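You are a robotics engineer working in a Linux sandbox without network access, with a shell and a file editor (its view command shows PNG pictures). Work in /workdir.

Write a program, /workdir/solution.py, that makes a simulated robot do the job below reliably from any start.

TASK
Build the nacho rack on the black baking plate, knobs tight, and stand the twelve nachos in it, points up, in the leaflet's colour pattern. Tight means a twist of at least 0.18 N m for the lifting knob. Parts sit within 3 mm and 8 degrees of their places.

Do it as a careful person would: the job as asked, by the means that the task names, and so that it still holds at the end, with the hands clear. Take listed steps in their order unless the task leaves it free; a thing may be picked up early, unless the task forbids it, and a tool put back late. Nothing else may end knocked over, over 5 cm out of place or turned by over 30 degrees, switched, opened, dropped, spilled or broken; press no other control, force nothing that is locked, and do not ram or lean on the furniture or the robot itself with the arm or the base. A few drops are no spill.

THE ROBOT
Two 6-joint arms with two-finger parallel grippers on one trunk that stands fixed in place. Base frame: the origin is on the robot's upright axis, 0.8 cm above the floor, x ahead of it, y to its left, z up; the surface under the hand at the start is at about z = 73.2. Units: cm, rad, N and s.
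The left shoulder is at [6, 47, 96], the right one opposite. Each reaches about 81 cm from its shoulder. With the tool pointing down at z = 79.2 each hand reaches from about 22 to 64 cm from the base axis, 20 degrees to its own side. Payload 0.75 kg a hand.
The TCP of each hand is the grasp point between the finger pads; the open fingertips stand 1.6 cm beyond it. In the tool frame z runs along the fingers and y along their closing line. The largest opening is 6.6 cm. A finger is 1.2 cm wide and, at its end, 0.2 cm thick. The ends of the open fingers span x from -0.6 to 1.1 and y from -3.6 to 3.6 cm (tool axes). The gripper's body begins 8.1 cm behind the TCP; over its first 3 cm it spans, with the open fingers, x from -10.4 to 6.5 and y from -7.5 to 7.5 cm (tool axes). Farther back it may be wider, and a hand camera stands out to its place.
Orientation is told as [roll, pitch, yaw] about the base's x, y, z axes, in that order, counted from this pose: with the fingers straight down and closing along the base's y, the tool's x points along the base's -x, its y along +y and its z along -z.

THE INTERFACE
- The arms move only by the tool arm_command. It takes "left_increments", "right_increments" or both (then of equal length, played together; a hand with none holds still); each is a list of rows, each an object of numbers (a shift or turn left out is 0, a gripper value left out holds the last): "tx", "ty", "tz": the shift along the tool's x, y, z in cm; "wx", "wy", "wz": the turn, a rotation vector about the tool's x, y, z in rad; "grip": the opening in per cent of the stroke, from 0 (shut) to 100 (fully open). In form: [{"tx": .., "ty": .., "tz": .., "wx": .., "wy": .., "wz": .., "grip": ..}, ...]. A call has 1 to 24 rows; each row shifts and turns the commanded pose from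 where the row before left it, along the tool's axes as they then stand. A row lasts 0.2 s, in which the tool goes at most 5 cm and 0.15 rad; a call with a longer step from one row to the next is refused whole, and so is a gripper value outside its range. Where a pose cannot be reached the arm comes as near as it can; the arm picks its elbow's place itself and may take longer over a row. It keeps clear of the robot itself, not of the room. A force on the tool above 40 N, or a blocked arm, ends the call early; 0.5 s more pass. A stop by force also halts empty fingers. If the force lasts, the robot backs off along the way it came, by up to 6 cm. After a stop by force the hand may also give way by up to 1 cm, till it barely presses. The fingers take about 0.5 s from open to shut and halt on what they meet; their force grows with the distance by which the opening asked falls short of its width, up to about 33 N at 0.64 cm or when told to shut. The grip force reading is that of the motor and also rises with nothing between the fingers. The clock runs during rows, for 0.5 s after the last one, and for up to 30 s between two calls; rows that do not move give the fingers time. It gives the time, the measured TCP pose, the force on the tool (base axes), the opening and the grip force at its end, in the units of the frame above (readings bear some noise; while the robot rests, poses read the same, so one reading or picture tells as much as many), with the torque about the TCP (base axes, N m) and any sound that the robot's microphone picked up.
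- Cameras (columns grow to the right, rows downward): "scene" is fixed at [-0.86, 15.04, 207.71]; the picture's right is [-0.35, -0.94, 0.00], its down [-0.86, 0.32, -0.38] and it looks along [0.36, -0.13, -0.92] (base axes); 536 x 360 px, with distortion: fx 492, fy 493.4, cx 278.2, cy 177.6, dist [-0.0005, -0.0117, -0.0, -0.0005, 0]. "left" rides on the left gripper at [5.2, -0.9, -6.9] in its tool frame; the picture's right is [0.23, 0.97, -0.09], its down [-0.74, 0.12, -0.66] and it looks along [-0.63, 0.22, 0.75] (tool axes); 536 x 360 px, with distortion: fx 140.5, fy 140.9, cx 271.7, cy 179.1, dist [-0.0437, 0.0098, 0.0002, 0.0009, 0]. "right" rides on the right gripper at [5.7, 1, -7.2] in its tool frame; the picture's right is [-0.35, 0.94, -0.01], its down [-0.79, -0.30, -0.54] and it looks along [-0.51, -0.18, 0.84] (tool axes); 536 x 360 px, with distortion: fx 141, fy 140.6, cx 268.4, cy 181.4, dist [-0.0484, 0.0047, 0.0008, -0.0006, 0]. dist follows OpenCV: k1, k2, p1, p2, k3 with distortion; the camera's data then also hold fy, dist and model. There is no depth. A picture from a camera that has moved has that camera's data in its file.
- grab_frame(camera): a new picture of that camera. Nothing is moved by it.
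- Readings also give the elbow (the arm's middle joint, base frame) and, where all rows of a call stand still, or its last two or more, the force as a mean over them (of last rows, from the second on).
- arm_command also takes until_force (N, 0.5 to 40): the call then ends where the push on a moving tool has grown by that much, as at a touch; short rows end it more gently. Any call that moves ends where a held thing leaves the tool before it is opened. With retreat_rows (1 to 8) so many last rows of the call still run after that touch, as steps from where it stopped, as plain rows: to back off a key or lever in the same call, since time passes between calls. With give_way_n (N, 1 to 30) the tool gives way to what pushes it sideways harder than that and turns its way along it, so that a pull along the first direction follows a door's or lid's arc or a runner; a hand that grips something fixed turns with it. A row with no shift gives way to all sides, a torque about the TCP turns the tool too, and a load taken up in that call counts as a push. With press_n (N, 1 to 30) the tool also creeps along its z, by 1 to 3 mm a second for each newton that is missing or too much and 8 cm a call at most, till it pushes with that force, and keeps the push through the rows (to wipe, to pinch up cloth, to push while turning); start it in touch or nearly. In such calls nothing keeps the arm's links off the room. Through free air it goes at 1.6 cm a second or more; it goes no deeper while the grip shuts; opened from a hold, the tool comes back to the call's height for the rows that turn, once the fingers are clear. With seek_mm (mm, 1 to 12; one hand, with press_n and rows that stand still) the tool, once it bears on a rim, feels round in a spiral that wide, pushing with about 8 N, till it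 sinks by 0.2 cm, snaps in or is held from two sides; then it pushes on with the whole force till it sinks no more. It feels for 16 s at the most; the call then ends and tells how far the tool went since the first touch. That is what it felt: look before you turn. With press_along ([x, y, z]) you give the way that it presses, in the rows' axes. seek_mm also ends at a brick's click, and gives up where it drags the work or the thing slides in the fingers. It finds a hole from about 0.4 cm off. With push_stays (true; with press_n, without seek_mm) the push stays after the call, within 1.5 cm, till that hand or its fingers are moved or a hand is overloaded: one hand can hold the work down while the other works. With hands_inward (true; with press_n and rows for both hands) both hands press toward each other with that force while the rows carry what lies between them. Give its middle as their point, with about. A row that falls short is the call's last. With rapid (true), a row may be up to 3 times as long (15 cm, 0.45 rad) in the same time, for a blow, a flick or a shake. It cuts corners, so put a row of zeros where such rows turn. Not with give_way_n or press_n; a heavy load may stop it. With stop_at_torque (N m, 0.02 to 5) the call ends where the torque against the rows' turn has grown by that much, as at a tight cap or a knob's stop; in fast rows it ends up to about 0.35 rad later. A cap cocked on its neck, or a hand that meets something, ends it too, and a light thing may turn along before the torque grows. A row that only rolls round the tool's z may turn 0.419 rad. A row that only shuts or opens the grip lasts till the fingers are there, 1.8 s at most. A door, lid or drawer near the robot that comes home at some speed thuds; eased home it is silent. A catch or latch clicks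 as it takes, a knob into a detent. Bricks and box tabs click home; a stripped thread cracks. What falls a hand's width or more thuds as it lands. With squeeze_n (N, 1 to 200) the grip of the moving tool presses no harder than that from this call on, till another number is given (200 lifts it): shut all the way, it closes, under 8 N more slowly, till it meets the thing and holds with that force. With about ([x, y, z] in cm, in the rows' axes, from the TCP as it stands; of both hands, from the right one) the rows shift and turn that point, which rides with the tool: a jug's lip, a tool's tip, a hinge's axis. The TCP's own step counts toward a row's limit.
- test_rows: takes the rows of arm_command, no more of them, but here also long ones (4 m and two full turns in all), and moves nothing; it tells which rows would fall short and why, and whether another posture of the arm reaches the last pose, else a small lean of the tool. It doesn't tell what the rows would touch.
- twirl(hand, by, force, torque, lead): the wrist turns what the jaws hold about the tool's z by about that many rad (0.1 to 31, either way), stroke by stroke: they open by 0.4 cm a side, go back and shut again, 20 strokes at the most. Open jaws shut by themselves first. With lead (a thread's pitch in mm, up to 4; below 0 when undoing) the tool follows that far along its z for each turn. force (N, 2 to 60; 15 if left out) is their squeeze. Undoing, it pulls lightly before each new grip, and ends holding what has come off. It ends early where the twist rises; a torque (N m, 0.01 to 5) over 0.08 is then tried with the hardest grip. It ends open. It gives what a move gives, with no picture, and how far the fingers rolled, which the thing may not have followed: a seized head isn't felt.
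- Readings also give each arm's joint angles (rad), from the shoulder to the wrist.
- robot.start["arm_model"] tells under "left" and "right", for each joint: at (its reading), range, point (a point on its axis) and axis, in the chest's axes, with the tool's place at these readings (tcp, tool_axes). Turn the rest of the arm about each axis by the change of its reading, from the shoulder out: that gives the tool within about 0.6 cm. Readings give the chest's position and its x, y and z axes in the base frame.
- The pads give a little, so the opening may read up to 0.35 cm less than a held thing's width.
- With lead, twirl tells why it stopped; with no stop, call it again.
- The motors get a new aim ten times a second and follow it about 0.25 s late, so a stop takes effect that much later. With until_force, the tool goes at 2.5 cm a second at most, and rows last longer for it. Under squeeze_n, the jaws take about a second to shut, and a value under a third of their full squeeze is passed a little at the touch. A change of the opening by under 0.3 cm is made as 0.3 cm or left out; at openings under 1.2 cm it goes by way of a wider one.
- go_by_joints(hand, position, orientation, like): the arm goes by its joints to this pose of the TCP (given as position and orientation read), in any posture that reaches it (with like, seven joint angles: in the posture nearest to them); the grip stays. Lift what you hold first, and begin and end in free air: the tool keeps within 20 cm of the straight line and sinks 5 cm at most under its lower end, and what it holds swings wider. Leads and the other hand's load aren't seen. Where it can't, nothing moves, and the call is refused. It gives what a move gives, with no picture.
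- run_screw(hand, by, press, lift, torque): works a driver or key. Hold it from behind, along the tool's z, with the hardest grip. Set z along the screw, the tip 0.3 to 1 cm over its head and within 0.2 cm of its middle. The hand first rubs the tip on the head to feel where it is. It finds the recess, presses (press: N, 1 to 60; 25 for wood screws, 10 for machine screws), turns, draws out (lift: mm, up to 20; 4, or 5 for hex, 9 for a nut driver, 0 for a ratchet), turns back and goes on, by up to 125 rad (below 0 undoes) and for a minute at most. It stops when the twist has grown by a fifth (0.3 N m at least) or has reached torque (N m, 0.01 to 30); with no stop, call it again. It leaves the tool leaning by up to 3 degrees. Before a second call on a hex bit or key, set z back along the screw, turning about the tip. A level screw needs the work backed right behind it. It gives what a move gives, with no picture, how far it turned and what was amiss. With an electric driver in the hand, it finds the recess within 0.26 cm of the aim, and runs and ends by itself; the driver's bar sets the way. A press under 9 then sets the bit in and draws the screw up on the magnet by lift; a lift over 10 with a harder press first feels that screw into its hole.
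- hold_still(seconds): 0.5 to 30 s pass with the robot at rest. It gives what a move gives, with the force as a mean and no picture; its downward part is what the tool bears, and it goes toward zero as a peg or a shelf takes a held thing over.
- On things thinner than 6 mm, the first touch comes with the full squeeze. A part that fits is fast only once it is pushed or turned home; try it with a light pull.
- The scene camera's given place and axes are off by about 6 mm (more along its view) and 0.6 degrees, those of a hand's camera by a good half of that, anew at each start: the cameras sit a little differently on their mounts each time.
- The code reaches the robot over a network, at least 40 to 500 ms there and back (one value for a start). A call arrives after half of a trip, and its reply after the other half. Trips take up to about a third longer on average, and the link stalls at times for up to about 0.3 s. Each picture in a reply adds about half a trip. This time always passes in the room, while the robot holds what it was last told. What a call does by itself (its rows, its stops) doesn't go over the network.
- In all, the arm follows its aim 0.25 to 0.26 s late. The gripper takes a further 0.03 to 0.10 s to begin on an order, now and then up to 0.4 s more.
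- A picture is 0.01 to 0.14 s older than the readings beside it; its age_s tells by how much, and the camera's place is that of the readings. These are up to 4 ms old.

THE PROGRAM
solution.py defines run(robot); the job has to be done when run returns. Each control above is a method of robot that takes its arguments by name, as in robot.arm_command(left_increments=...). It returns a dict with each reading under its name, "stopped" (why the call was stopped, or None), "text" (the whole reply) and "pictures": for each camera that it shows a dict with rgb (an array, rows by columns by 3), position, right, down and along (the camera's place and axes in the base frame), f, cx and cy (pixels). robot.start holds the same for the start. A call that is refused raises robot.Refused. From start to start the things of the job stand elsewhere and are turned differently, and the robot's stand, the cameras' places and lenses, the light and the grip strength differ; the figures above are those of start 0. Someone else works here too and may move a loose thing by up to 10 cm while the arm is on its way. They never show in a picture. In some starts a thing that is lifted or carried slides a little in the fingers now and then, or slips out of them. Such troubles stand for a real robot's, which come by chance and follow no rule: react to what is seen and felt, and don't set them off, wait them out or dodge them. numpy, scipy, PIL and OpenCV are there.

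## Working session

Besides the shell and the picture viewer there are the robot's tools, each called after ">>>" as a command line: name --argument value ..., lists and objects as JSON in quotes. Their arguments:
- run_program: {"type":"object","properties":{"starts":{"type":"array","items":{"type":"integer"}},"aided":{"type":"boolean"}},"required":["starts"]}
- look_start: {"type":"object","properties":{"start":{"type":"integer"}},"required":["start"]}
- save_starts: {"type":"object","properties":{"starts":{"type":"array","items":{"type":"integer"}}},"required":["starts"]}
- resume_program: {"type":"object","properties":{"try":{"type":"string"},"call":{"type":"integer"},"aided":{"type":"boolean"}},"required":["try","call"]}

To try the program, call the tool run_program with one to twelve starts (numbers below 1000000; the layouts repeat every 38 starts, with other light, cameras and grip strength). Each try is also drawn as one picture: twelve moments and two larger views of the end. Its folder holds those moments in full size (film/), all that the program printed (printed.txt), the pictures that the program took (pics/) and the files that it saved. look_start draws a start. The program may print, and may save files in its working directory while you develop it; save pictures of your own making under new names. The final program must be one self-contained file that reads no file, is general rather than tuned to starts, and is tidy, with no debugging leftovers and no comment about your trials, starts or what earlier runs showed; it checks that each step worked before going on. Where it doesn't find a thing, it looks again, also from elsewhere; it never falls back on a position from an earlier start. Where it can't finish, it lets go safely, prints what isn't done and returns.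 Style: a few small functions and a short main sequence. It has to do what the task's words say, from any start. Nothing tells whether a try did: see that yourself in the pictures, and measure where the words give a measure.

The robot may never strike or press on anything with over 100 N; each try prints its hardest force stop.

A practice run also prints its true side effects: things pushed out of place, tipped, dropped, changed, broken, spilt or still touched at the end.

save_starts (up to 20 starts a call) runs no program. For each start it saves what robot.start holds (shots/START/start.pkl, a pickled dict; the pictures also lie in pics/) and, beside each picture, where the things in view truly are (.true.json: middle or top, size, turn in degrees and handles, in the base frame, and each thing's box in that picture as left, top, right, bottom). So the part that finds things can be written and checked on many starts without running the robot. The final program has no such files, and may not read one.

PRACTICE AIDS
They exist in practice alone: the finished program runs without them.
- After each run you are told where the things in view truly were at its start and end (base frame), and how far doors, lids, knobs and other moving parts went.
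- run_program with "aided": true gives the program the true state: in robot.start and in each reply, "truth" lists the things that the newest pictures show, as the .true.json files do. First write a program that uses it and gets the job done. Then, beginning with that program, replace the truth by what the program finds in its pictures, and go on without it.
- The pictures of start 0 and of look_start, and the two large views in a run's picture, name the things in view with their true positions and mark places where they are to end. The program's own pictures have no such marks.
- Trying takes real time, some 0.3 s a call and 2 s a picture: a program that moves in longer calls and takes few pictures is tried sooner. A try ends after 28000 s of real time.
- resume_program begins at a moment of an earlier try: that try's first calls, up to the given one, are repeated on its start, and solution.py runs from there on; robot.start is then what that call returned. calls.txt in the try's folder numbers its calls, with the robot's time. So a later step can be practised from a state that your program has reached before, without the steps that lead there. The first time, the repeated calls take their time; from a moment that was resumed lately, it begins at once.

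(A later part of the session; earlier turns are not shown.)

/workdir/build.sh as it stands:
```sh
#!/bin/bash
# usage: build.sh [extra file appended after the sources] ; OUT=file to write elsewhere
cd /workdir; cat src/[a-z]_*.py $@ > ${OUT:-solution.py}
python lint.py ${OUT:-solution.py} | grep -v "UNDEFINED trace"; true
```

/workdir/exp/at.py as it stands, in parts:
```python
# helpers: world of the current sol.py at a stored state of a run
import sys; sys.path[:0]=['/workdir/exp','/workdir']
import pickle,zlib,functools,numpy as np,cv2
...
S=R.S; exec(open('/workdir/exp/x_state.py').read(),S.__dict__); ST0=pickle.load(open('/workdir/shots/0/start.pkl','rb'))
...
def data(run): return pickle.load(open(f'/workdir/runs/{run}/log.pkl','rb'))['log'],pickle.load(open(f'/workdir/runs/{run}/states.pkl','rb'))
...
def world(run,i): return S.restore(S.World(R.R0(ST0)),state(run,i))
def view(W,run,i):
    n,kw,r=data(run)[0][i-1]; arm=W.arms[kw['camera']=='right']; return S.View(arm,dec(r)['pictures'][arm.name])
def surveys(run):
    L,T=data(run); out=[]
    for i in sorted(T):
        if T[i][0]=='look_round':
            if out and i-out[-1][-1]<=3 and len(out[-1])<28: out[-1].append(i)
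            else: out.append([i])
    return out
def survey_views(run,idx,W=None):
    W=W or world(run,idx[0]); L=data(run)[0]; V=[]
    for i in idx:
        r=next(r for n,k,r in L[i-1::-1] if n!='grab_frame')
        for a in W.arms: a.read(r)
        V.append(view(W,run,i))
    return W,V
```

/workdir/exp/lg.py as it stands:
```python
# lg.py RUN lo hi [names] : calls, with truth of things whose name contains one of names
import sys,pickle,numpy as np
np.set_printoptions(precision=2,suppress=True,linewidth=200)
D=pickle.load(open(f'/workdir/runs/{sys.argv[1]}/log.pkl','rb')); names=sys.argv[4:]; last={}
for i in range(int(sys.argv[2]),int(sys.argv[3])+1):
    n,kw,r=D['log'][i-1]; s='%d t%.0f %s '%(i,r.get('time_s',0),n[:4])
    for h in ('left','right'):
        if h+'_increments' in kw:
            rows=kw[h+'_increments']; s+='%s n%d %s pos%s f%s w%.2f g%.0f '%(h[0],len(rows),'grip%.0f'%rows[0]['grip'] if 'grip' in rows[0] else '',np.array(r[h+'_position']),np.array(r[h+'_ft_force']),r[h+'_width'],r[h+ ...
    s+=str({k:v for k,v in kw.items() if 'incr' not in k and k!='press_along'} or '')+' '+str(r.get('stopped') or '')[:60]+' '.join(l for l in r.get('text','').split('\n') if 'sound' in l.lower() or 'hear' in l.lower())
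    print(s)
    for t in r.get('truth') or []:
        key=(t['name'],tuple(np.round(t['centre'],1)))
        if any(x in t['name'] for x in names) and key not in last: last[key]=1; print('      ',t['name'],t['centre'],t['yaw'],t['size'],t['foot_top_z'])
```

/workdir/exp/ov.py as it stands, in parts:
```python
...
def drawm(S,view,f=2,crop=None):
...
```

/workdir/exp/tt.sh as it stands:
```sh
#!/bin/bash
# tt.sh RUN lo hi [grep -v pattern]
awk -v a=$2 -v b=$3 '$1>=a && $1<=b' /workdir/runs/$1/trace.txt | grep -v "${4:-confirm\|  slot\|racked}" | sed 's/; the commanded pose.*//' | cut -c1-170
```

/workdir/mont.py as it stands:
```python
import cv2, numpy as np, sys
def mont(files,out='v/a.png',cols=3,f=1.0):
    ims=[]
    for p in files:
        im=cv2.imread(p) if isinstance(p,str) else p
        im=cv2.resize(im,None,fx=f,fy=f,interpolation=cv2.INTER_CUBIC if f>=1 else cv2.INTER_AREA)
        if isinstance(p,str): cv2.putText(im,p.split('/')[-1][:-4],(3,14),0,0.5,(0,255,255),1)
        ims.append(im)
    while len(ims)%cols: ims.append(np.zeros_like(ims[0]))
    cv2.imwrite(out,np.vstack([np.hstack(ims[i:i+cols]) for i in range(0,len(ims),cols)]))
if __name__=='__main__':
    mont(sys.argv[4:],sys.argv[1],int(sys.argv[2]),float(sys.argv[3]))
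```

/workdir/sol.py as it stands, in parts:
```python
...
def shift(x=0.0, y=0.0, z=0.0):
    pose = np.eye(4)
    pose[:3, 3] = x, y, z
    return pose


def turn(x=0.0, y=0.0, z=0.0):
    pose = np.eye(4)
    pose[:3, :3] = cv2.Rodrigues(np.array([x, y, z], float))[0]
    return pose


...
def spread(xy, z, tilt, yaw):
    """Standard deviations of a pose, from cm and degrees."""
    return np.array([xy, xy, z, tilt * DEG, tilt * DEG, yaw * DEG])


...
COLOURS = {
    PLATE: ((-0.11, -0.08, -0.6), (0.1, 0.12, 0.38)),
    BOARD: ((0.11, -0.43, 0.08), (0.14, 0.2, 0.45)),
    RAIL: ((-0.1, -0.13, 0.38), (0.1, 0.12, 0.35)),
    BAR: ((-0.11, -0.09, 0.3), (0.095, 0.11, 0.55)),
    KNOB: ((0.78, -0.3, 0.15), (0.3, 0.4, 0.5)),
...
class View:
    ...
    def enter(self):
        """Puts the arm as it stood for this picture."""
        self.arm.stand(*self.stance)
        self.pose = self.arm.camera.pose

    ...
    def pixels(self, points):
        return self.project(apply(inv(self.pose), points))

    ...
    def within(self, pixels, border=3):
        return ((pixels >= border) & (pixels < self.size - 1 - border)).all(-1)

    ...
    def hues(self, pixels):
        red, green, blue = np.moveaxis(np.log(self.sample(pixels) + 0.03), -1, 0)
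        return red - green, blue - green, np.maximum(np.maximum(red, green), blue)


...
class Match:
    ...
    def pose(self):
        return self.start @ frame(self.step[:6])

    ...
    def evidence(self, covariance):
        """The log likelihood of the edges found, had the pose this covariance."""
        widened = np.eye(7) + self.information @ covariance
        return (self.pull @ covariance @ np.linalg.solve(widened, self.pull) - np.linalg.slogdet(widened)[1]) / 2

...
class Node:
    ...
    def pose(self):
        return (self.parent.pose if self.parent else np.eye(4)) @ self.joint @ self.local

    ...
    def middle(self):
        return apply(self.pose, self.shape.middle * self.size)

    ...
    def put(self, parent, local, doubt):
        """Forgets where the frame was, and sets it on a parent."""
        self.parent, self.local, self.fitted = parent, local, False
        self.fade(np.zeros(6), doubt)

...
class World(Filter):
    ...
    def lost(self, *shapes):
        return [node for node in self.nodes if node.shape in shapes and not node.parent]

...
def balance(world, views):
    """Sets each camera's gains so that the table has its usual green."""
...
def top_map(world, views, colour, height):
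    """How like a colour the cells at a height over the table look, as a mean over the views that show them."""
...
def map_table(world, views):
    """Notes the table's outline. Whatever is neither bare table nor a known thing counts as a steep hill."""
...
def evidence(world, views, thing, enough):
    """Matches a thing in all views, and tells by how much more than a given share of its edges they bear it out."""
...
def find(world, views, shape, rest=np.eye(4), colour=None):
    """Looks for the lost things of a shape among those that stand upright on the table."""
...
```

```bash
cd /workdir && ls lay | tr '\n' ' '; OUT=sol.py ./build.sh; cat > /tmp/s1.py <<'E'
import sys; sys.path[:0]=['/workdir/exp']
from at import *
from mont import mont
S.trace=R.show
run='021_start9'
idx=surveys(run)[0][:16]
W,V=survey_views(run,idx)
S.balance(W,V); print([a.gain*255 for a in W.arms])
S.map_table(W,V)
S.find(W,V,S.PLATE,rest=S.turn(z=-90*S.DEG)); S.find(W,V,S.BOARD)
ims=[]
def sh(c): return cv2.cvtColor(np.uint8(c[::-1,::-1].clip(0,1)*255),cv2.COLOR_GRAY2BGR)
ims.append(sh(S.top_map(W,V,S.COLOURS[S.RAIL],1.6*W.scale)))
S.find(W,V,S.RAIL)
ims.append(sh(S.top_map(W,V,S.COLOURS[S.BAR],.8*W.scale)))
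ims.append(sh(W.hills/10)); ims.append(sh(W.surface*1.))
for v in V:
    v.enter(); p=v.pixels(np.array([[33.8,42.5,W.level+.8]]))
    if v.within(p)[0]: print(v.arm.name,v.rgb[int(p[0,1]),int(p[0,0])],np.squeeze(v.hues(p[None])))
mont(ims,'v/a.png',2,1.5)
E
python /tmp/s1.py
```

```text
0.pkl 1.pkl 10.pkl 14.pkl 17.pkl 2.pkl 21.pkl 22.pkl 25.pkl 27.pkl 29.pkl 32.pkl 35.pkl 4.pkl [array([1.18, 1.53, 1.48], dtype=float32), array([1.32, 1.49, 1.55], dtype=float32)]
  confirm plate [48.91 13.94 75.36] [0. 0. 1.] 0.97 374.87
  confirm board [ 53.76 -10.09  73.82] [0. 0. 1.] 0.94 496.93
  confirm board [51.03 38.31 73.83] [0. 0. 1.] 0.93 358.81
  confirm rail [ 31.   -11.51  73.91] [0. 0. 1.] 0.99 663.53
  confirm rail [60.73 16.75 73.91] [0. 0. 1.] 0.32 784.47
  confirm rail [61.8  11.3  73.91] [0. 0. 1.] 0.00 0.00
  confirm rail [62.4   6.5  73.91] [0. 0. 1.] 0.00 0.00
  confirm rail [63.71 -1.42 73.96] [0. 0. 1.] 0.38 668.22
  confirm rail [36.18  3.7  73.91] [0. 0. 1.] 1.00 786.89
  confirm rail [60.6  20.9  73.91] [0. 0. 1.] 0.00 0.00
  confirm rail [27.82 16.73 73.91] [0. 0. 1.] 0.99 428.99
  confirm rail [64.3  -5.52 73.92] [0. 0. 1.] 0.31 696.91
  confirm rail [60.   25.1  73.91] [0. 0. 1.] 0.00 0.00
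  confirm rail [30.91 23.33 73.91] [0. 0. 1.] 0.99 595.41
left [143.2  136.46 127.14] [-0.23 -0.08  0.03]
left [164.09 139.31 129.24] [-0.1  -0.11 -0.09]
left [145.82 132.21 123.47] [-0.16 -0.09 -0.07]
right [49.66 46.4  37.98] [-0.06 -0.13 -1.17]
right [224.87 233.22 217.39] [-0.16 -0.04  0.32]
```

View /workdir/v/a.png

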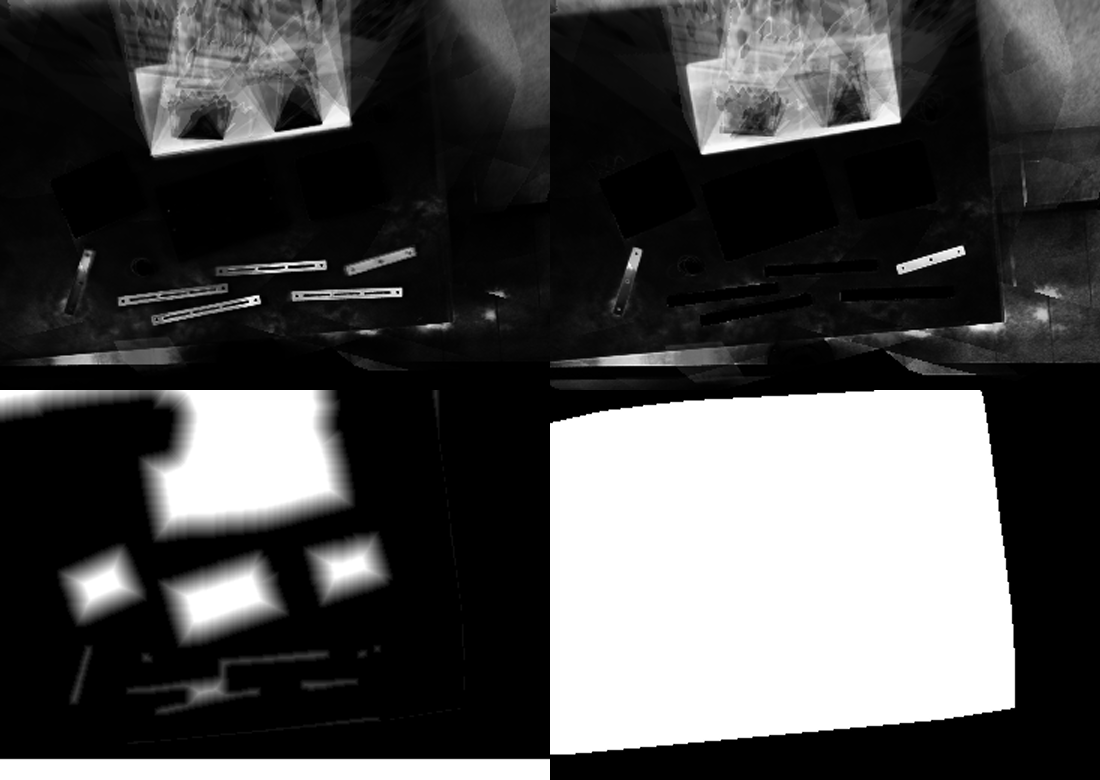

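```bash
cd /workdir && for r in 021_start4 021_start9 021_start1; do echo == $r; grep -n "CARRY\|touch\|grip\|TROUBLE\|!!" runs/$r/trace.txt | cut -d: -f2- | awk '$1>170' | cut -c1-200; done
```

```text
== 021_start4
260 t446 CARRY knob [31.45 -4.85 75.64] to None right 5.26 [-0.00 -0.85 2.27] [0.00 0.94 0.34]
272 t463 grip 2.64 [0.03 0.00 0.08 0.00 -0.41 -0.00]
287 t484 grip 2.64 [0.04 -0.00 0.04 0.00 -0.12 0.00]
292 t491 CARRY knob [34.24 -1.86 91.13] to [34.00 -4.00 74.27] left 0.28 [0.10 -0.01 3.14] [0.17 0.00 -0.99]
304 t505 CARRY red nacho [46.56 -0.13 74.41] to None left 8.07 [-0.69 1.92 1.36] [0.25 -0.87 -0.43]
315 t517 touch 2.52 [-9.80 8.50 6.50]
316 t520 grip 4.72 [-0.01 -0.00 -0.21 -0.00 0.78 0.00]
331 t539 grip 0.12 [-0.01 0.00 -0.00 -0.00 0.09 0.00]
336 t547 CARRY red nacho [36.41 -0.36 91.61] to None right 6.04 [1.06 -0.01 0.33] [-0.64 -0.00 0.77]
350 t569 grip 0.12 [0.09 0.00 0.04 0.00 1.11 0.00]
355 t578 CARRY red nacho [36.15 -0.63 92.10] to [45.38 18.99 74.84] left 0.09 [-1.99 -0.00 0.29] [0.93 0.01 0.36]
374 t611 CARRY green nacho [38.29 14.76 74.45] to None left 4.41 [0.71 -1.71 1.39] [-0.00 1.00 0.00]
385 t632 touch 1.92 [0.70 -0.30 1.90]
386 t633 touch 1.77 [-0.60 -0.20 1.80]
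387 t634 touch 1.65 [0.90 0.50 2.90]
388 t634 touch 1.62 [-1.50 1.40 4.60]
389 t637 grip 4.44 [-0.02 0.00 -0.28 0.00 0.23 -0.00]
391 t644 !! stopped in row 13 (left hand): the held thing left the tool; the commanded pose is now the measured one ()
391 t644 TROUBLE stopped in row 13 (left hand): the held thing left the tool; the commanded pose is now the measured one
== 021_start9
354 t719 TROUBLE no way bar
358 t724 CARRY knob [42.44 30.85 73.86] to [42.00 -10.00 73.17] left 2.60 [0.22 -0.38 3.11] [-0.32 0.56 -0.77]
371 t739 grip 2.51 [-0.01 -0.00 -0.04 0.00 1.13 0.00]
385 t756 CARRY red nacho [39.88 10.39 73.29] to None left 4.95 [-0.68 1.72 1.33] [-0.00 -1.00 0.00]
396 t769 touch 1.76 [-2.10 1.80 0.80]
397 t770 touch 1.61 [-0.30 2.20 3.00]
398 t771 touch 1.60 [-2.20 2.80 3.80]
399 t772 touch 1.59 [-4.60 4.90 8.40]
400 t774 grip 4.48 [-0.03 -0.00 -0.32 -0.00 -0.06 0.00]
402 t782 !! stopped in row 23 (left hand): the held thing left the tool; the commanded pose is now the measured one ()
402 t782 TROUBLE stopped in row 23 (left hand): the held thing left the tool; the commanded pose is now the measured one
407 t789 CARRY green nacho [37.62 -0.22 74.66] to None right 8.15 [0.54 -1.93 1.10] [0.25 0.87 0.43]
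410 t796 TROUBLE the green nacho is not where it was
== 021_start1
240 t481 CARRY red nacho [46.14 -0.46 75.52] to None left 5.12 [0.06 -1.91 2.24] [0.34 0.94 0.00]
251 t525 touch 2.59 [-2.20 1.20 2.70]
252 t526 touch 2.62 [-3.10 4.50 5.60]
253 t528 grip 4.46 [0.04 0.00 -0.18 0.00 -0.28 -0.00]
268 t552 grip 0.14 [0.05 -0.00 0.07 -0.00 0.46 0.00]
273 t561 CARRY red nacho [34.12 -0.09 92.00] to None right 5.53 [1.83 -0.01 1.29] [-0.98 0.00 0.18]
286 t586 grip 0.14 [0.10 0.00 0.00 0.00 0.40 0.00]
291 t596 CARRY red nacho [35.10 -1.93 90.94] to [45.52 27.87 75.19] left 0.05 [-0.54 -0.09 3.80] [0.16 0.03 -0.99]
332 t670 TROUBLE the red nacho does not go into its place
334 t674 CARRY red nacho [45.44 27.67 83.42] to [32.00 6.00 74.68] left 0.34 [-0.56 -0.04 3.55] [0.22 0.00 -0.98]
350 t696 CARRY green nacho [38.29 8.00 76.30] to None left 8.24 [0.54 1.93 1.10] [0.25 -0.87 0.43]
361 t712 touch 2.56 [-6.50 6.60 4.40]
362 t714 touch 2.56 [-4.50 5.40 6.80]
363 t716 grip 4.18 [0.10 0.00 -0.22 0.00 0.14 0.00]
389 t754 grip 0.11 [-0.34 0.00 0.07 -0.00 0.56 0.00]
394 t763 CARRY green nacho [33.82 3.08 90.64] to None right 5.43 [0.15 -0.11 2.91] [0.01 0.00 -1.00]
408 t788 grip 0.11 [0.01 0.00 0.10 0.00 -0.04 0.00]
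413 t798 CARRY green nacho [34.02 1.49 90.62] to [45.69 27.71 75.20] left 0.05 [-2.31 -0.03 0.71] [0.94 0.01 0.35]
447 t849 TROUBLE no way yellow nacho
```

```bash
cd /workdir && python exp/lg.py 021_start4 387 393 spinach | cut -c1-220; python exp/lg.py 021_start9 398 403 beet | cut -c1-220;  python exp/lg.py 021_start1 251 257 beet | cut -c1-220; exp/tt.sh 021_start1 286 333
```

```text
387 t634 arm_ l n1  pos[39.71 15.96 76.21] f[0.9 0.5 2.9] w6.24 g0  
       spinach nacho [50.2, 26.3, 77.2] -94.0 [5.4, 4.8, 0.3] [74.8, 79.6]
       spinach nacho [38.3, 16.3, 74.4] 89.0 [5.4, 4.8, 0.3] [74.3, 74.5]
       spinach nacho [71.8, -22.3, 77.2] -106.0 [5.4, 4.8, 0.3] [74.8, 79.6]
       spinach nacho [69.5, -29.7, 77.2] -106.0 [5.4, 4.8, 0.3] [74.8, 79.6]
388 t634 arm_ l n1  pos[39.71 15.96 76.18] f[-1.5  1.4  4.6] w6.24 g0  
389 t637 arm_ l n1 grip0 pos[39.73 15.87 76.15] f[-2.3  2.4  5. ] w4.44 g9 {'squeeze_n': 12} 
       spinach nacho [38.5, 16.0, 74.4] 89.0 [5.4, 4.8, 0.3] [74.3, 74.5]
390 t639 arm_ l n7  pos[39.6  15.94 80.04] f[ 0.6 -0.9 -3. ] w4.40 g10  
       spinach nacho [38.4, 16.1, 78.3] 88.0 [5.4, 4.8, 0.3] [78.2, 78.4]
391 t644 arm_ l n19  pos[36.36  4.89 91.94] f[-1.3  1.8 -0.5] w2.20 g0  stopped in row 13 (left hand): the held thing left the tool;
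       spinach nacho [31.5, 5.9, 75.9] -167.0 [5.4, 4.8, 0.3] [74.3, 77.4]
392 t645 arm_ r n1 grip34 pos[ 33.76 -35.69  96.21] f[ 1.5 -0.3  0.6] w2.24 g0  
393 t646 arm_ l n1 grip12 pos[36.27  4.9  91.92] f[-1.8  2.1 -0.5] w0.80 g0  
398 t771 arm_ l n1  pos[38.78  9.72 74.65] f[-2.2  2.8  3.8] w6.08 g0  
       beetroot nacho [52.7, 34.4, 75.8] 113.0 [5.2, 4.5, 0.2] [73.5, 78.1]
       beetroot nacho [48.7, -8.0, 75.8] 103.0 [5.2, 4.5, 0.2] [73.5, 78.1]
       beetroot nacho [38.5, 8.2, 73.1] -42.0 [5.2, 4.5, 0.2] [73.0, 73.3]
       beetroot nacho [53.7, 42.9, 75.8] 113.0 [5.2, 4.5, 0.2] [73.5, 78.1]
399 t772 arm_ l n1  pos[38.79  9.71 74.64] f[-4.6  4.9  8.4] w6.04 g0  
400 t774 arm_ l n1 grip0 pos[38.81  9.41 74.6 ] f[-2.3  3.4  4.8] w4.48 g10 {'squeeze_n': 12} 
       beetroot nacho [38.6, 8.0, 73.1] -42.0 [5.2, 4.5, 0.2] [73.0, 73.3]
401 t776 arm_ l n7  pos[38.74  9.42 78.47] f[-0.2 -0.5 -3.8] w4.46 g9  
       beetroot nacho [38.5, 8.0, 77.0] -42.0 [5.2, 4.5, 0.2] [76.9, 77.1]
402 t782 arm_ l n24  pos[37.85  3.74 89.19] f[-1.8  1.2 -0.1] w2.30 g0  stopped in row 23 (left hand): the held thing left the tool;heard: thud
       beetroot nacho [41.3, -0.9, 73.5] 144.0 [5.2, 4.5, 0.2] [72.3, 74.8]
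403 t783 arm_ r n1 grip100 pos[ 33.89 -37.19  95.07] f[1.8 1.3 0.5] w6.59 g0  
251 t525 arm_ l n1  pos[46.3   1.56 77.54] f[-2.2  1.2  2.7] w6.12 g1  
       beetroot nacho [50.7, 21.3, 77.6] 97.0 [5.2, 4.5, 0.2] [75.3, 79.9]
       beetroot nacho [45.7, 1.0, 75.7] -60.0 [5.2, 4.5, 0.2] [75.5, 75.8]
       beetroot nacho [46.6, 20.9, 77.6] 98.0 [5.2, 4.5, 0.2] [75.3, 79.9]
       beetroot nacho [53.7, 29.2, 77.6] 99.0 [5.2, 4.5, 0.2] [75.3, 79.9]
252 t526 arm_ l n1  pos[46.33  1.45 77.57] f[-3.1  4.5  5.6] w6.12 g1  
253 t528 arm_ l n1 grip0 pos[46.47  1.37 77.57] f[-3.9  5.2  3.5] w4.46 g10 {'squeeze_n': 12} 
       beetroot nacho [45.8, 0.8, 75.7] -60.0 [5.2, 4.5, 0.2] [75.5, 75.8]
254 t531 arm_ l n7  pos[46.6   1.27 81.58] f[ 0.3 -0.8 -3.2] w4.46 g10  
       beetroot nacho [45.9, 0.6, 79.7] -60.0 [5.2, 4.5, 0.2] [79.5, 79.8]
255 t536 arm_ l n13  pos[35.9   1.31 93.52] f[-0.1 -0.3  2.1] w4.46 g10  
       beetroot nacho [35.1, 1.2, 91.9] -117.0 [5.2, 4.5, 0.2] [90.8, 93.0]
256 t0 grab {'camera': 'left'} 
257 t538 arm_ r n1 grip33 pos[ 34.41 -35.6   97.  ] f[ 2.   0.5 -1.7] w2.23 g0  
286 t586 grip 0.14 [0.10 0.00 0.00 0.00 0.40 0.00]
289 t590   see red nacho (64 0.83 0.82 1.14)
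291 t596 CARRY red nacho [35.10 -1.93 90.94] to [45.52 27.87 75.19] left 0.05 [-0.54 -0.09 3.80] [0.16 0.03 -0.99]
294 t602   see red nacho (40 0.52 0.97 3.94)
294 t602   see board (37 0.41 1.00 1.74)
294 t602 close 2.01 0.40 [0.28 0.28 0.01 2.53 1.38 -0.39] [1.00 -0.70 1.90]
295 t604 close 1.25 0.32 [0.07 0.29 0.01 2.24 0.75 0.53] [-1.20 0.90 1.30]
297 t605   see red nacho (41 0.53 0.94 0.55)
297 t605   see board (35 0.39 0.96 1.70)
297 t605 close 0.61 0.30 [0.24 0.18 0.00 1.01 0.35 0.07] [-3.10 0.70 1.00]
298 t607 close 0.24 0.08 [0.07 0.01 -0.00 0.48 0.39 0.01] [-2.30 1.60 1.50]
299 t608 close 0.21 0.08 [-0.00 -0.07 -0.00 0.20 0.40 0.11] [-1.30 0.70 1.30]
300 t609 close 0.11 0.13 [-0.11 -0.06 0.00 0.10 0.46 0.01] [0.20 -0.80 1.80]
301 t610 close -0.00 0.09 [-0.07 -0.04 0.00 0.20 0.39 -0.01] [-2.80 1.40 1.20]
302 t611 close -0.00 0.09 [-0.07 -0.04 0.00 0.20 0.39 -0.01] [-2.20 0.90 1.60]
303 t612 close 0.02 0.02 [-0.00 -0.02 -0.00 0.09 -0.01 -0.04] [-1.70 1.50 2.30]
303 t612 lower 1.24 [-0.00 -0.02 -0.00 0.09 -0.01 -0.04] [-1.70 1.50 2.30]
304 t613 lower 1.24 [0.01 -0.04 0.00 -0.03 -0.12 -0.02] [-3.20 3.30 8.40]
305 t624 seek None [6.90 -3.40 7.20]
306 t624   see red nacho (34 0.44 0.80 4.34)
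306 t624   see board (36 0.40 1.00 1.89)
306 t624 lower 1.29 [-0.71 0.76 0.02 -1.62 3.66 -0.20] [6.90 -3.40 7.20]
308 t627   see red nacho (39 0.51 0.77 0.66)
308 t627   see board (34 0.38 1.00 1.56)
308 t627 close 1.12 0.77 [0.06 0.74 0.02 1.55 0.39 0.74] [-0.20 -0.50 2.60]
309 t629 close 0.67 0.29 [0.18 0.20 0.00 0.76 0.60 0.84] [-4.30 2.50 1.70]
311 t630   see red nacho (38 0.49 0.97 0.54)
311 t630   see board (34 0.38 1.00 1.71)
311 t630 close 0.38 0.15 [-0.02 -0.13 -0.00 0.28 -0.15 0.38] [-4.20 2.60 0.90]
312 t632 close 0.32 0.16 [-0.01 -0.15 -0.00 0.16 -0.14 -0.16] [-0.90 0.30 2.00]
313 t633 close 0.31 0.18 [-0.03 -0.17 -0.00 0.16 -0.03 -0.11] [-1.10 0.80 3.70]
314 t634 close 0.31 0.19 [-0.03 -0.19 -0.00 0.05 -0.02 -0.08] [-0.20 0.60 6.00]
315 t635 lower 1.52 [-0.03 -0.20 -0.00 0.05 -0.02 -0.08] [-2.00 2.30 10.10]
316 t643 seek None [-3.30 1.40 8.40]
317 t643   see red nacho (37 0.48 0.98 0.52)
317 t643   see board (33 0.37 1.00 1.63)
317 t643 lower 1.73 [1.21 -0.76 0.02 0.77 -1.55 0.01] [-3.30 1.40 8.40]
319 t646   see red nacho (36 0.47 0.97 0.50)
319 t646   see board (35 0.39 0.96 1.63)
319 t646 close 0.92 0.22 [0.12 0.18 0.00 0.62 -0.61 -0.12] [0.40 -0.40 2.20]
320 t648 close 0.41 0.31 [0.15 0.27 0.01 0.99 -0.74 -0.12] [-1.50 0.40 1.30]
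323 t652   see red nacho (36 0.47 0.97 0.50)
323 t652   see board (37 0.41 1.00 13.69)
323 t652 close 1.74 0.22 [-0.15 -0.15 0.00 -0.40 -0.04 0.14] [1.00 -0.40 2.80]
324 t653 close 1.19 0.08 [-0.02 0.08 -0.00 -0.07 -0.25 0.13] [-2.70 2.00 0.80]
326 t654   see red nacho (36 0.47 0.97 0.50)
326 t654   see board (33 0.37 1.00 1.67)
326 t654 close 0.68 0.27 [0.19 0.19 0.00 0.33 -0.83 0.02] [-2.90 2.50 1.80]
327 t656 close 0.35 0.04 [-0.04 -0.02 -0.00 -0.02 -0.34 0.13] [-3.20 1.90 3.70]
328 t657 close 0.33 0.09 [-0.06 -0.06 -0.00 -0.02 -0.22 0.13] [-5.50 2.70 6.70]
329 t658 lower 1.55 [-0.08 -0.10 -0.00 -0.02 -0.05 0.07] [-3.40 2.10 10.80]
330 t667 seek None [-6.30 4.30 9.00]
331 t667   see red nacho (36 0.47 0.95 0.50)
331 t667   see board (33 0.37 1.00 1.72)
331 t667 lower 1.53 [0.77 -0.56 -0.01 -0.08 0.50 -0.21] [-6.30 4.30 9.00]
332 t670 TROUBLE the red nacho does not go into its place
```

```bash
cd /workdir && for r in 021_start1 021_start4 021_start9; do echo == $r; grep "SPOT\|STRAY\|DROP\|FOUND" runs/$r/trace.txt | cut -c1-130; done; cat > /tmp/s2.py <<'E'
import sys; sys.path[:0]=['/workdir/exp']
from at import *
for run in ('021_start1','021_start4','021_start9'):
    L,T=data(run); seen={}
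    print(run,[(s[0],s[-1],len(s)) for s in surveys(run)])
    i0=surveys(run)[-1][0]
    for n,k,r in L[i0:i0+60]:
        for t in r.get('truth') or []:
            if t['foot_top_z'][1]-t['foot_top_z'][0]<3 and 'nacho' in t['name'] or 'rail' in t['name'] or 'bar' in t['name']: seen[t['name'],tuple(t['centre'])]=t
    for k,t in seen.items(): print('  ',k,t['yaw'],t['foot_top_z'])
E
python /tmp/s2.py
```

```text
== 021_start1
40 t68 FOUND (1 2 4 2 2 4 4 4) 1.03
55 t97 DROP green nacho [42.00 8.00 86.61]
70 t118 DROP yellow nacho [50.04 24.92 86.60]
85 t140 DROP red nacho [51.42 -0.58 85.61]
101 t165 DROP knob [30.00 0.00 81.61]
116 t188 DROP rail [30.00 16.00 82.64]
156 t255 FOUND (1 2 3 2 1 3 3 3) 1.02
156 t255 SPOT rail [69.00 12.80 77.63] 0.96
156 t255 STRAY rail False
156 t255 SPOT rail [72.30 -4.60 77.63] 0.95
156 t255 STRAY rail False
156 t255 SPOT knob [46.20 1.10 75.03] 0.65
170 t306 STRAY knob False
170 t306 SPOT knob [45.00 -1.60 79.63] 0.30
183 t344 STRAY knob False
183 t344 SPOT red nacho [48.00 0.20 75.05] 0.48
195 t382 STRAY red nacho ([46.16 1.80 75.67] [0.03 -1.00 -0.00])
195 t382 SPOT red nacho [76.20 -18.10 79.65] 0.25
195 t382 SPOT green nacho [39.00 6.80 76.26] 0.84
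206 t411 STRAY green nacho ([39.57 6.23 75.63] [-0.54 0.78 -0.32])
206 t411 SPOT yellow nacho [65.10 -28.30 75.07] 0.57
214 t436 STRAY yellow nacho ([64.97 -26.72 74.58] [0.19 0.41 -0.89])
214 t436 SPOT yellow nacho [60.90 -29.20 76.27] 0.54
240 t481 FOUND (1 2 3 2 1 4 4 4) 1.02
240 t481 SPOT rail [69.30 13.70 77.65] 0.97
240 t481 STRAY rail False
240 t481 SPOT rail [72.00 -4.60 77.65] 0.96
240 t481 STRAY rail False
== 021_start4
40 t58 FOUND (1 2 4 2 2 4 4 4) 1.08
54 t81 DROP green nacho [40.00 16.00 86.27]
69 t98 DROP yellow nacho [50.06 23.11 86.27]
83 t114 DROP red nacho [54.64 -0.70 85.28]
98 t132 DROP knob [34.00 -4.00 81.21]
114 t156 DROP rail [40.00 -18.00 82.18]
154 t213 FOUND (1 2 4 2 1 3 3 3) 1.07
154 t213 SPOT knob [30.00 -3.40 75.82] 0.84
165 t240 STRAY knob ([30.44 -3.75 75.57] [0.03 -1.00 0.00])
165 t240 SPOT knob [45.00 -0.70 75.82] 0.64
165 t240 SPOT red nacho [45.00 -0.70 75.82] 0.87
179 t280 STRAY red nacho ([44.70 -0.61 75.75] [0.00 0.82 0.58])
179 t280 SPOT red nacho [76.50 -9.10 79.22] 0.39
179 t280 SPOT green nacho [38.70 16.10 74.62] 0.88
190 t304 STRAY green nacho ([39.48 16.79 74.57] [-0.02 -1.00 -0.00])
190 t304 SPOT yellow nacho [52.50 23.90 75.84] 0.80
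201 t330 STRAY yellow nacho False
201 t330 SPOT yellow nacho [47.70 22.10 79.24] 0.70
212 t352 STRAY yellow nacho False
238 t391 FOUND (1 2 4 2 2 4 4 3) 1.07
238 t391 SPOT yellow nacho [52.20 23.60 75.85] 0.84
249 t422 STRAY yellow nacho False
249 t422 SPOT yellow nacho [48.00 24.50 77.25] 0.52
260 t446 STRAY yellow nacho False
== 021_start9
40 t54 FOUND (1 2 4 1 1 4 4 4) 1.02
40 t54 SPOT bar [61.20 23.60 73.51] 0.95
48 t87 STRAY bar False
48 t87 SPOT bar [68.40 -9.40 78.11] 0.95
48 t87 STRAY bar False
48 t87 SPOT knob [66.00 -18.10 76.13] 0.81
57 t116 STRAY knob ([66.61 -17.87 74.77] [0.00 0.00 1.00])
57 t116 SPOT knob [63.30 -17.20 78.13] 0.38
83 t152 FOUND (1 2 4 1 1 4 4 4) 1.02
83 t152 SPOT bar [60.90 25.10 73.55] 0.97
92 t186 STRAY bar False
92 t186 SPOT bar [65.70 -9.70 76.15] 0.96
92 t186 STRAY bar ([65.03 -4.91 73.73] [-0.03 0.73 -0.69])
92 t186 SPOT knob [66.30 -18.10 76.14] 0.82
101 t216 STRAY knob ([66.60 -17.85 74.73] [0.00 -0.00 1.00])
101 t216 SPOT knob [68.70 -16.00 73.54] 0.41
115 t234 DROP green nacho [40.00 2.00 85.14]
131 t252 DROP yellow nacho [50.90 38.55 85.14]
146 t272 DROP red nacho [45.88 13.79 84.14]
165 t296 DROP knob [38.00 30.00 80.15]
211 t357 FOUND (1 2 3 1 0 3 3 3) 1.02
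211 t357 SPOT rail [66.60 -9.40 76.16] 0.96
211 t357 STRAY rail False
211 t357 SPOT rail [61.20 23.00 73.56] 0.94
219 t390 STRAY rail False
219 t390 SPOT bar [66.60 -9.70 76.16] 0.96
219 t390 STRAY bar ([65.10 -4.90 73.69] [-0.01 0.71 -0.70])
219 t390 SPOT bar [60.90 24.80 73.56] 0.96
219 t390 SPOT knob [66.30 -17.80 76.16] 0.82
228 t422 STRAY knob ([66.62 -17.77 74.77] [0.03 -0.02 1.00])
228 t422 SPOT knob [42.30 32.60 74.76] 0.71
239 t443 STRAY knob ([42.28 32.22 74.33] [0.42 -0.84 0.35])
239 t443 SPOT knob [69.60 -17.80 73.56] 0.41
239 t443 SPOT red nacho [38.10 8.60 73.58] 0.46
250 t467 STRAY red nacho ([38.45 8.72 73.33] [0.00 1.00 0.00])
250 t467 SPOT red nacho [65.70 -5.50 78.18] 0.27
250 t467 SPOT green nacho [38.10 1.10 74.78] 0.89
262 t497 STRAY green nacho ([38.69 1.67 74.08] [-0.50 -0.81 -0.30])
262 t497 SPOT yellow nacho [54.30 -11.50 74.78] 0.31
274 t524 STRAY yellow nacho False
274 t524 SPOT yellow nacho [56.10 -15.40 73.58] 0.26
286 t550 STRAY yellow nacho False
312 t586 FOUND (1 2 3 1 1 4 4 3) 1.02
312 t586 SPOT rail [66.00 -9.10 76.17] 0.97
312 t586 STRAY rail False
312 t586 SPOT rail [60.90 25.10 73.57] 0.94
321 t631 STRAY rail False
321 t631 SPOT bar [66.00 -9.10 76.17] 0.97
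321 t631 STRAY bar ([64.92 -4.89 73.85] [-0.03 -0.70 0.71])
321 t631 SPOT bar [60.90 25.10 73.57] 0.96
321 t631 SPOT knob [66.30 -17.80 76.17] 0.82
330 t665 STRAY knob ([66.54 -17.79 74.80] [0.00 0.00 1.00])
330 t665 SPOT knob [68.40 -15.70 73.57] 0.41
330 t665 SPOT yellow nacho [54.30 -11.50 74.77] 0.29
342 t694 STRAY yellow nacho False
342 t694 SPOT yellow nacho [55.20 -15.70 74.77] 0.26
354 t719 STRAY yellow nacho False
021_start1 [(8, 39, 16), (124, 155, 16), (216, 239, 12)]
   ('slotted rail', (26.4, 16.1, 75.6)) -82.0 [74.8, 76.5]
   ('slotted rail', (33.8, -11.1, 75.6)) -97.0 [74.8, 76.5]
   ('slotted rail', (36.2, 14.3, 75.6)) 100.0 [74.8, 76.5]
   ('slotted rail', (40.3, -9.9, 75.6)) 82.0 [74.8, 76.5]
   ('clamp bar', (41.1, 44.8, 75.2)) -3.0 [74.8, 75.6]
   ('clamp bar', (42.0, -27.7, 75.2)) -75.0 [74.8, 75.6]
   ('beetroot nacho', (45.7, 1.0, 75.7)) -60.0 [75.5, 75.8]
   ('beetroot nacho', (45.8, 0.8, 75.7)) -60.0 [75.5, 75.8]
   ('beetroot nacho', (45.9, 0.6, 79.7)) -60.0 [79.5, 79.8]
   ('beetroot nacho', (35.1, 1.2, 91.9)) -117.0 [90.7, 93.0]
   ('beetroot nacho', (35.1, 1.2, 91.8)) -117.0 [90.7, 93.0]
021_start4 [(8, 39, 16), (122, 153, 16), (214, 237, 12)]
   ('slotted rail', (29.6, 10.9, 75.1)) 107.0 [74.3, 76.0]
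   ('slotted rail', (43.3, -1.0, 75.1)) 104.0 [74.3, 76.0]
   ('slotted rail', (36.4, 8.8, 75.1)) -79.0 [74.3, 76.0]
   ('slotted rail', (39.9, -18.0, 75.1)) -78.0 [74.3, 76.0]
   ('clamp bar', (47.1, 40.9, 74.7)) -149.0 [74.3, 75.1]
   ('clamp bar', (47.2, -37.0, 74.7)) -66.0 [74.3, 75.1]
   ('spinach nacho', (38.3, 16.3, 74.4)) 89.0 [74.3, 74.5]
   ('slotted rail', (28.3, 16.9, 75.1)) 107.0 [74.3, 76.0]
   ('slotted rail', (28.2, 17.5, 75.1)) 107.0 [74.3, 76.0]
021_start9 [(8, 39, 16), (59, 82, 12), (179, 210, 16), (288, 311, 12)]
   ('slotted rail', (27.8, 16.4, 73.8)) -79.0 [73.0, 74.6]
   ('slotted rail', (36.1, 3.3, 73.8)) 93.0 [73.0, 74.6]
   ('slotted rail', (32.0, 25.8, 73.8)) -83.0 [73.0, 74.6]
   ('slotted rail', (30.8, -11.9, 73.8)) 92.0 [73.0, 74.6]
   ('clamp bar', (33.8, 42.0, 73.4)) 72.0 [73.0, 73.8]
   ('clamp bar', (37.5, -18.6, 73.4)) -164.0 [73.0, 73.8]
   ('spinach nacho', (37.8, 0.6, 74.4)) 85.0 [73.0, 75.8]
   ('beetroot nacho', (38.5, 8.2, 73.1)) -42.0 [73.0, 73.3]
   ('corn nacho', (50.0, 37.5, 74.6)) 133.0 [74.4, 74.7]
```

```bash
cd /workdir && cat > /tmp/s1.py <<'E'
import sys; sys.path[:0]=['/workdir/exp']
from at import *
from mont import mont
from ov import drawm
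run='021_start9'
idx=surveys(run)[0][:16]
W,V=survey_views(run,idx)
S.balance(W,V)
S.map_table(W,V)
S.find(W,V,S.PLATE,rest=S.turn(z=-90*S.DEG)); S.find(W,V,S.BOARD); S.find(W,V,S.RAIL)
S.trace=R.show
S.find(W,V,S.KNOB)
k=W.lost(S.KNOB)[0]; k.put(W.table,S.shift(66.6,-17.85),S.spread(.3,0,0,0)); S.evidence(W,V,k,.7)
ims=[]
for v in V:
    v.enter(); m=v.matches.get(k); p=v.pixels(k.middle[None])
    if v.within(p)[0]:
        print(v.arm.name,np.linalg.norm(v.pose[:3,3]-k.middle),m and (m.count,m.share,m.quality,m.doubt)); ims.append(drawm(S,v,4,(k.middle,(60,45))))
mont(ims,'v/a.png',5)
E
python /tmp/s1.py
```

```text
  confirm knob [ 66.6  -18.1   74.52] [0. 0. 1.] 0.00 0.00
  confirm knob [36.04 29.18 74.52] [0. 0. 1.] 0.89 24.07
  confirm knob [ 66.6  -17.85  74.52] [0. 0. 1.] 0.00 0.00
left 72.57245927294741 None
left 67.73394841828234 None
left 52.416859626182614 None
left 48.664323507811076 None
left 50.94492763584746 None
left 58.49951099597018 None
left 66.90191906691263 None
right 48.6851313323617 None
right 33.90565517083348 None
right 37.849413949567705 None
right 34.291642650073975 None
right 35.260435576332156 None
right 42.707751500519784 None
right 51.15469793202667 None
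right 50.54616514743955 None
```

View /workdir/v/a.png

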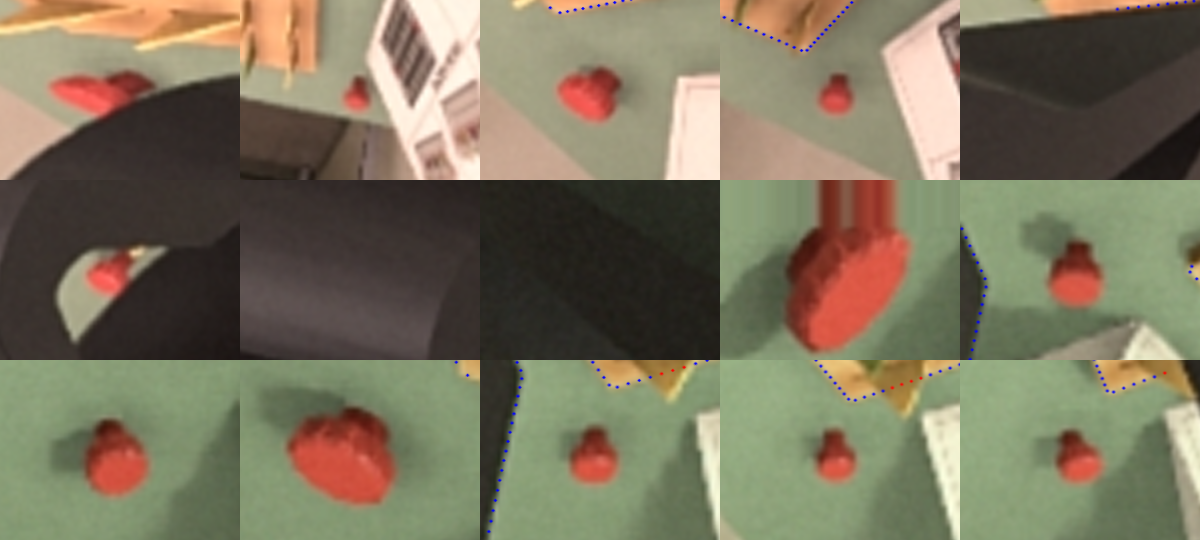

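```bash
cd /workdir && cat > /tmp/s3.py <<'E'
import sys; sys.path[:0]=['/workdir/exp']
from at import *
from mont import mont
from ov import drawm
ims=[]
for run,lo,hi,pts in (('021_start9',179,354,[('red',(38.45,8.72,73.4)),('yel',(49.9,38.0,74.8))]),('021_start4',122,260,[('green',(39.48,16.79,74.6)),('yel',(49.5,24,76))]),('021_start1',124,240,[('red',(46.16,1.8,75.75)),('yel',(50,25,76.3))])):
    L,T=data(run)
    for name,p in pts:
        p=np.array(p); c=[]
        for i in sorted(T):
            if lo<=i<=hi:
                pic=list(L[i-1][2]['pictures'].values())[0]; d=p-pic['position']
                if d@pic['along']/np.linalg.norm(d)>.65: c.append((np.linalg.norm(d),i))
        for d,i in sorted(c)[:5]:
            W=world(run,i); v=view(W,run,i); v.enter(); px=v.pixels(p[None]); print(run,name,i,'%.0f'%d,np.squeeze(v.hues(px[None])),v.rgb[int(px[0,1])%360,int(px[0,0])%536])
            ims.append(cv2.resize(drawm(S,v,3,(p,(2000/d,1500/d))),(240,180)))
mont(ims,'v/a.png',5)
E
python /tmp/s3.py
```

```text
021_start9 red 256 17 [0.6  0.13 0.1 ] [224.09  92.17 110.  ]
021_start9 red 249 18 [0.61 0.14 0.05] [216.47  88.15 106.37]
021_start9 red 247 18 [ 0.62  0.15 -0.1 ] [182.06  72.54  89.03]
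021_start9 red 254 18 [0.61 0.13 0.05] [213.75  86.92 103.97]
021_start9 red 241 18 [ 0.6   0.14 -0.05] [192.69  78.91  94.58]
021_start9 yel 236 16 [ 0.06 -0.57  0.11] [238.58 176.22 103.83]
021_start9 yel 234 20 [ 0.08 -0.56  0.11] [234.96 168.76 100.34]
021_start9 yel 230 21 [-0.14 -0.51  0.32] [253.13 227.97 143.25]
021_start9 yel 318 21 [-0.1  -0.48  0.28] [253.57 220.49 140.6 ]
021_start9 yel 290 22 [-0.1  -0.49  0.28] [242.42 202.37 124.7 ]
021_start4 green 253 18 [-0.29 -0.72  0.01] [146.98 139.26 131.41]
021_start4 green 189 18 [-0.26 -0.7   0.01] [134.11 154.5   82.57]
021_start4 green 187 18 [-0.27 -0.75 -0.06] [122.32 139.58  70.55]
021_start4 green 205 19 [-0.27 -0.73  0.06] [140.08 165.31  85.29]
021_start4 green 181 19 [-0.27 -0.72  0.06] [140.37 164.27  87.04]
021_start4 yel 244 17 [ 0.19 -0.56 -0.29] [134.69  97.23  58.64]
021_start4 yel 259 17 [ 0.16 -0.49 -0.1 ] [163.45 121.91  82.47]
021_start4 yel 194 17 [ 0.19 -0.59 -0.16] [147.22 108.01  63.09]
021_start4 yel 242 17 [ 0.18 -0.57 -0.21] [142.48 104.3   60.76]
021_start4 yel 196 17 [ 0.17 -0.56 -0.23] [137.44 102.78  62.94]
021_start1 red 185 16 [0.79 0.12 0.03] [134.78  46.38  54.51]
021_start1 red 197 17 [0.81 0.15 0.17] [156.72  54.49  66.35]
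021_start1 red 205 17 [0.78 0.11 0.06] [138.78  48.75  58.03]
021_start1 red 159 17 [0.77 0.1  0.04] [136.08  48.52  56.47]
021_start1 red 172 17 [0.78 0.14 0.12] [148.64  52.61  63.96]
021_start1 yel 218 24 [ 0.14 -0.58  0.2 ] [166.01 114.51  64.88]
021_start1 yel 130 25 [ 0.11 -0.65  0.46] [216.19 154.1   82.91]
021_start1 yel 163 26 [-0.09 -0.29 -0.98] [43.67 35.66 26.36]
021_start1 yel 185 26 [ 0.12 -0.67  0.23] [168.76 119.68  62.41]
021_start1 yel 159 29 [-0.08 -0.17 -1.38] [26.77 23.05 21.04]
```

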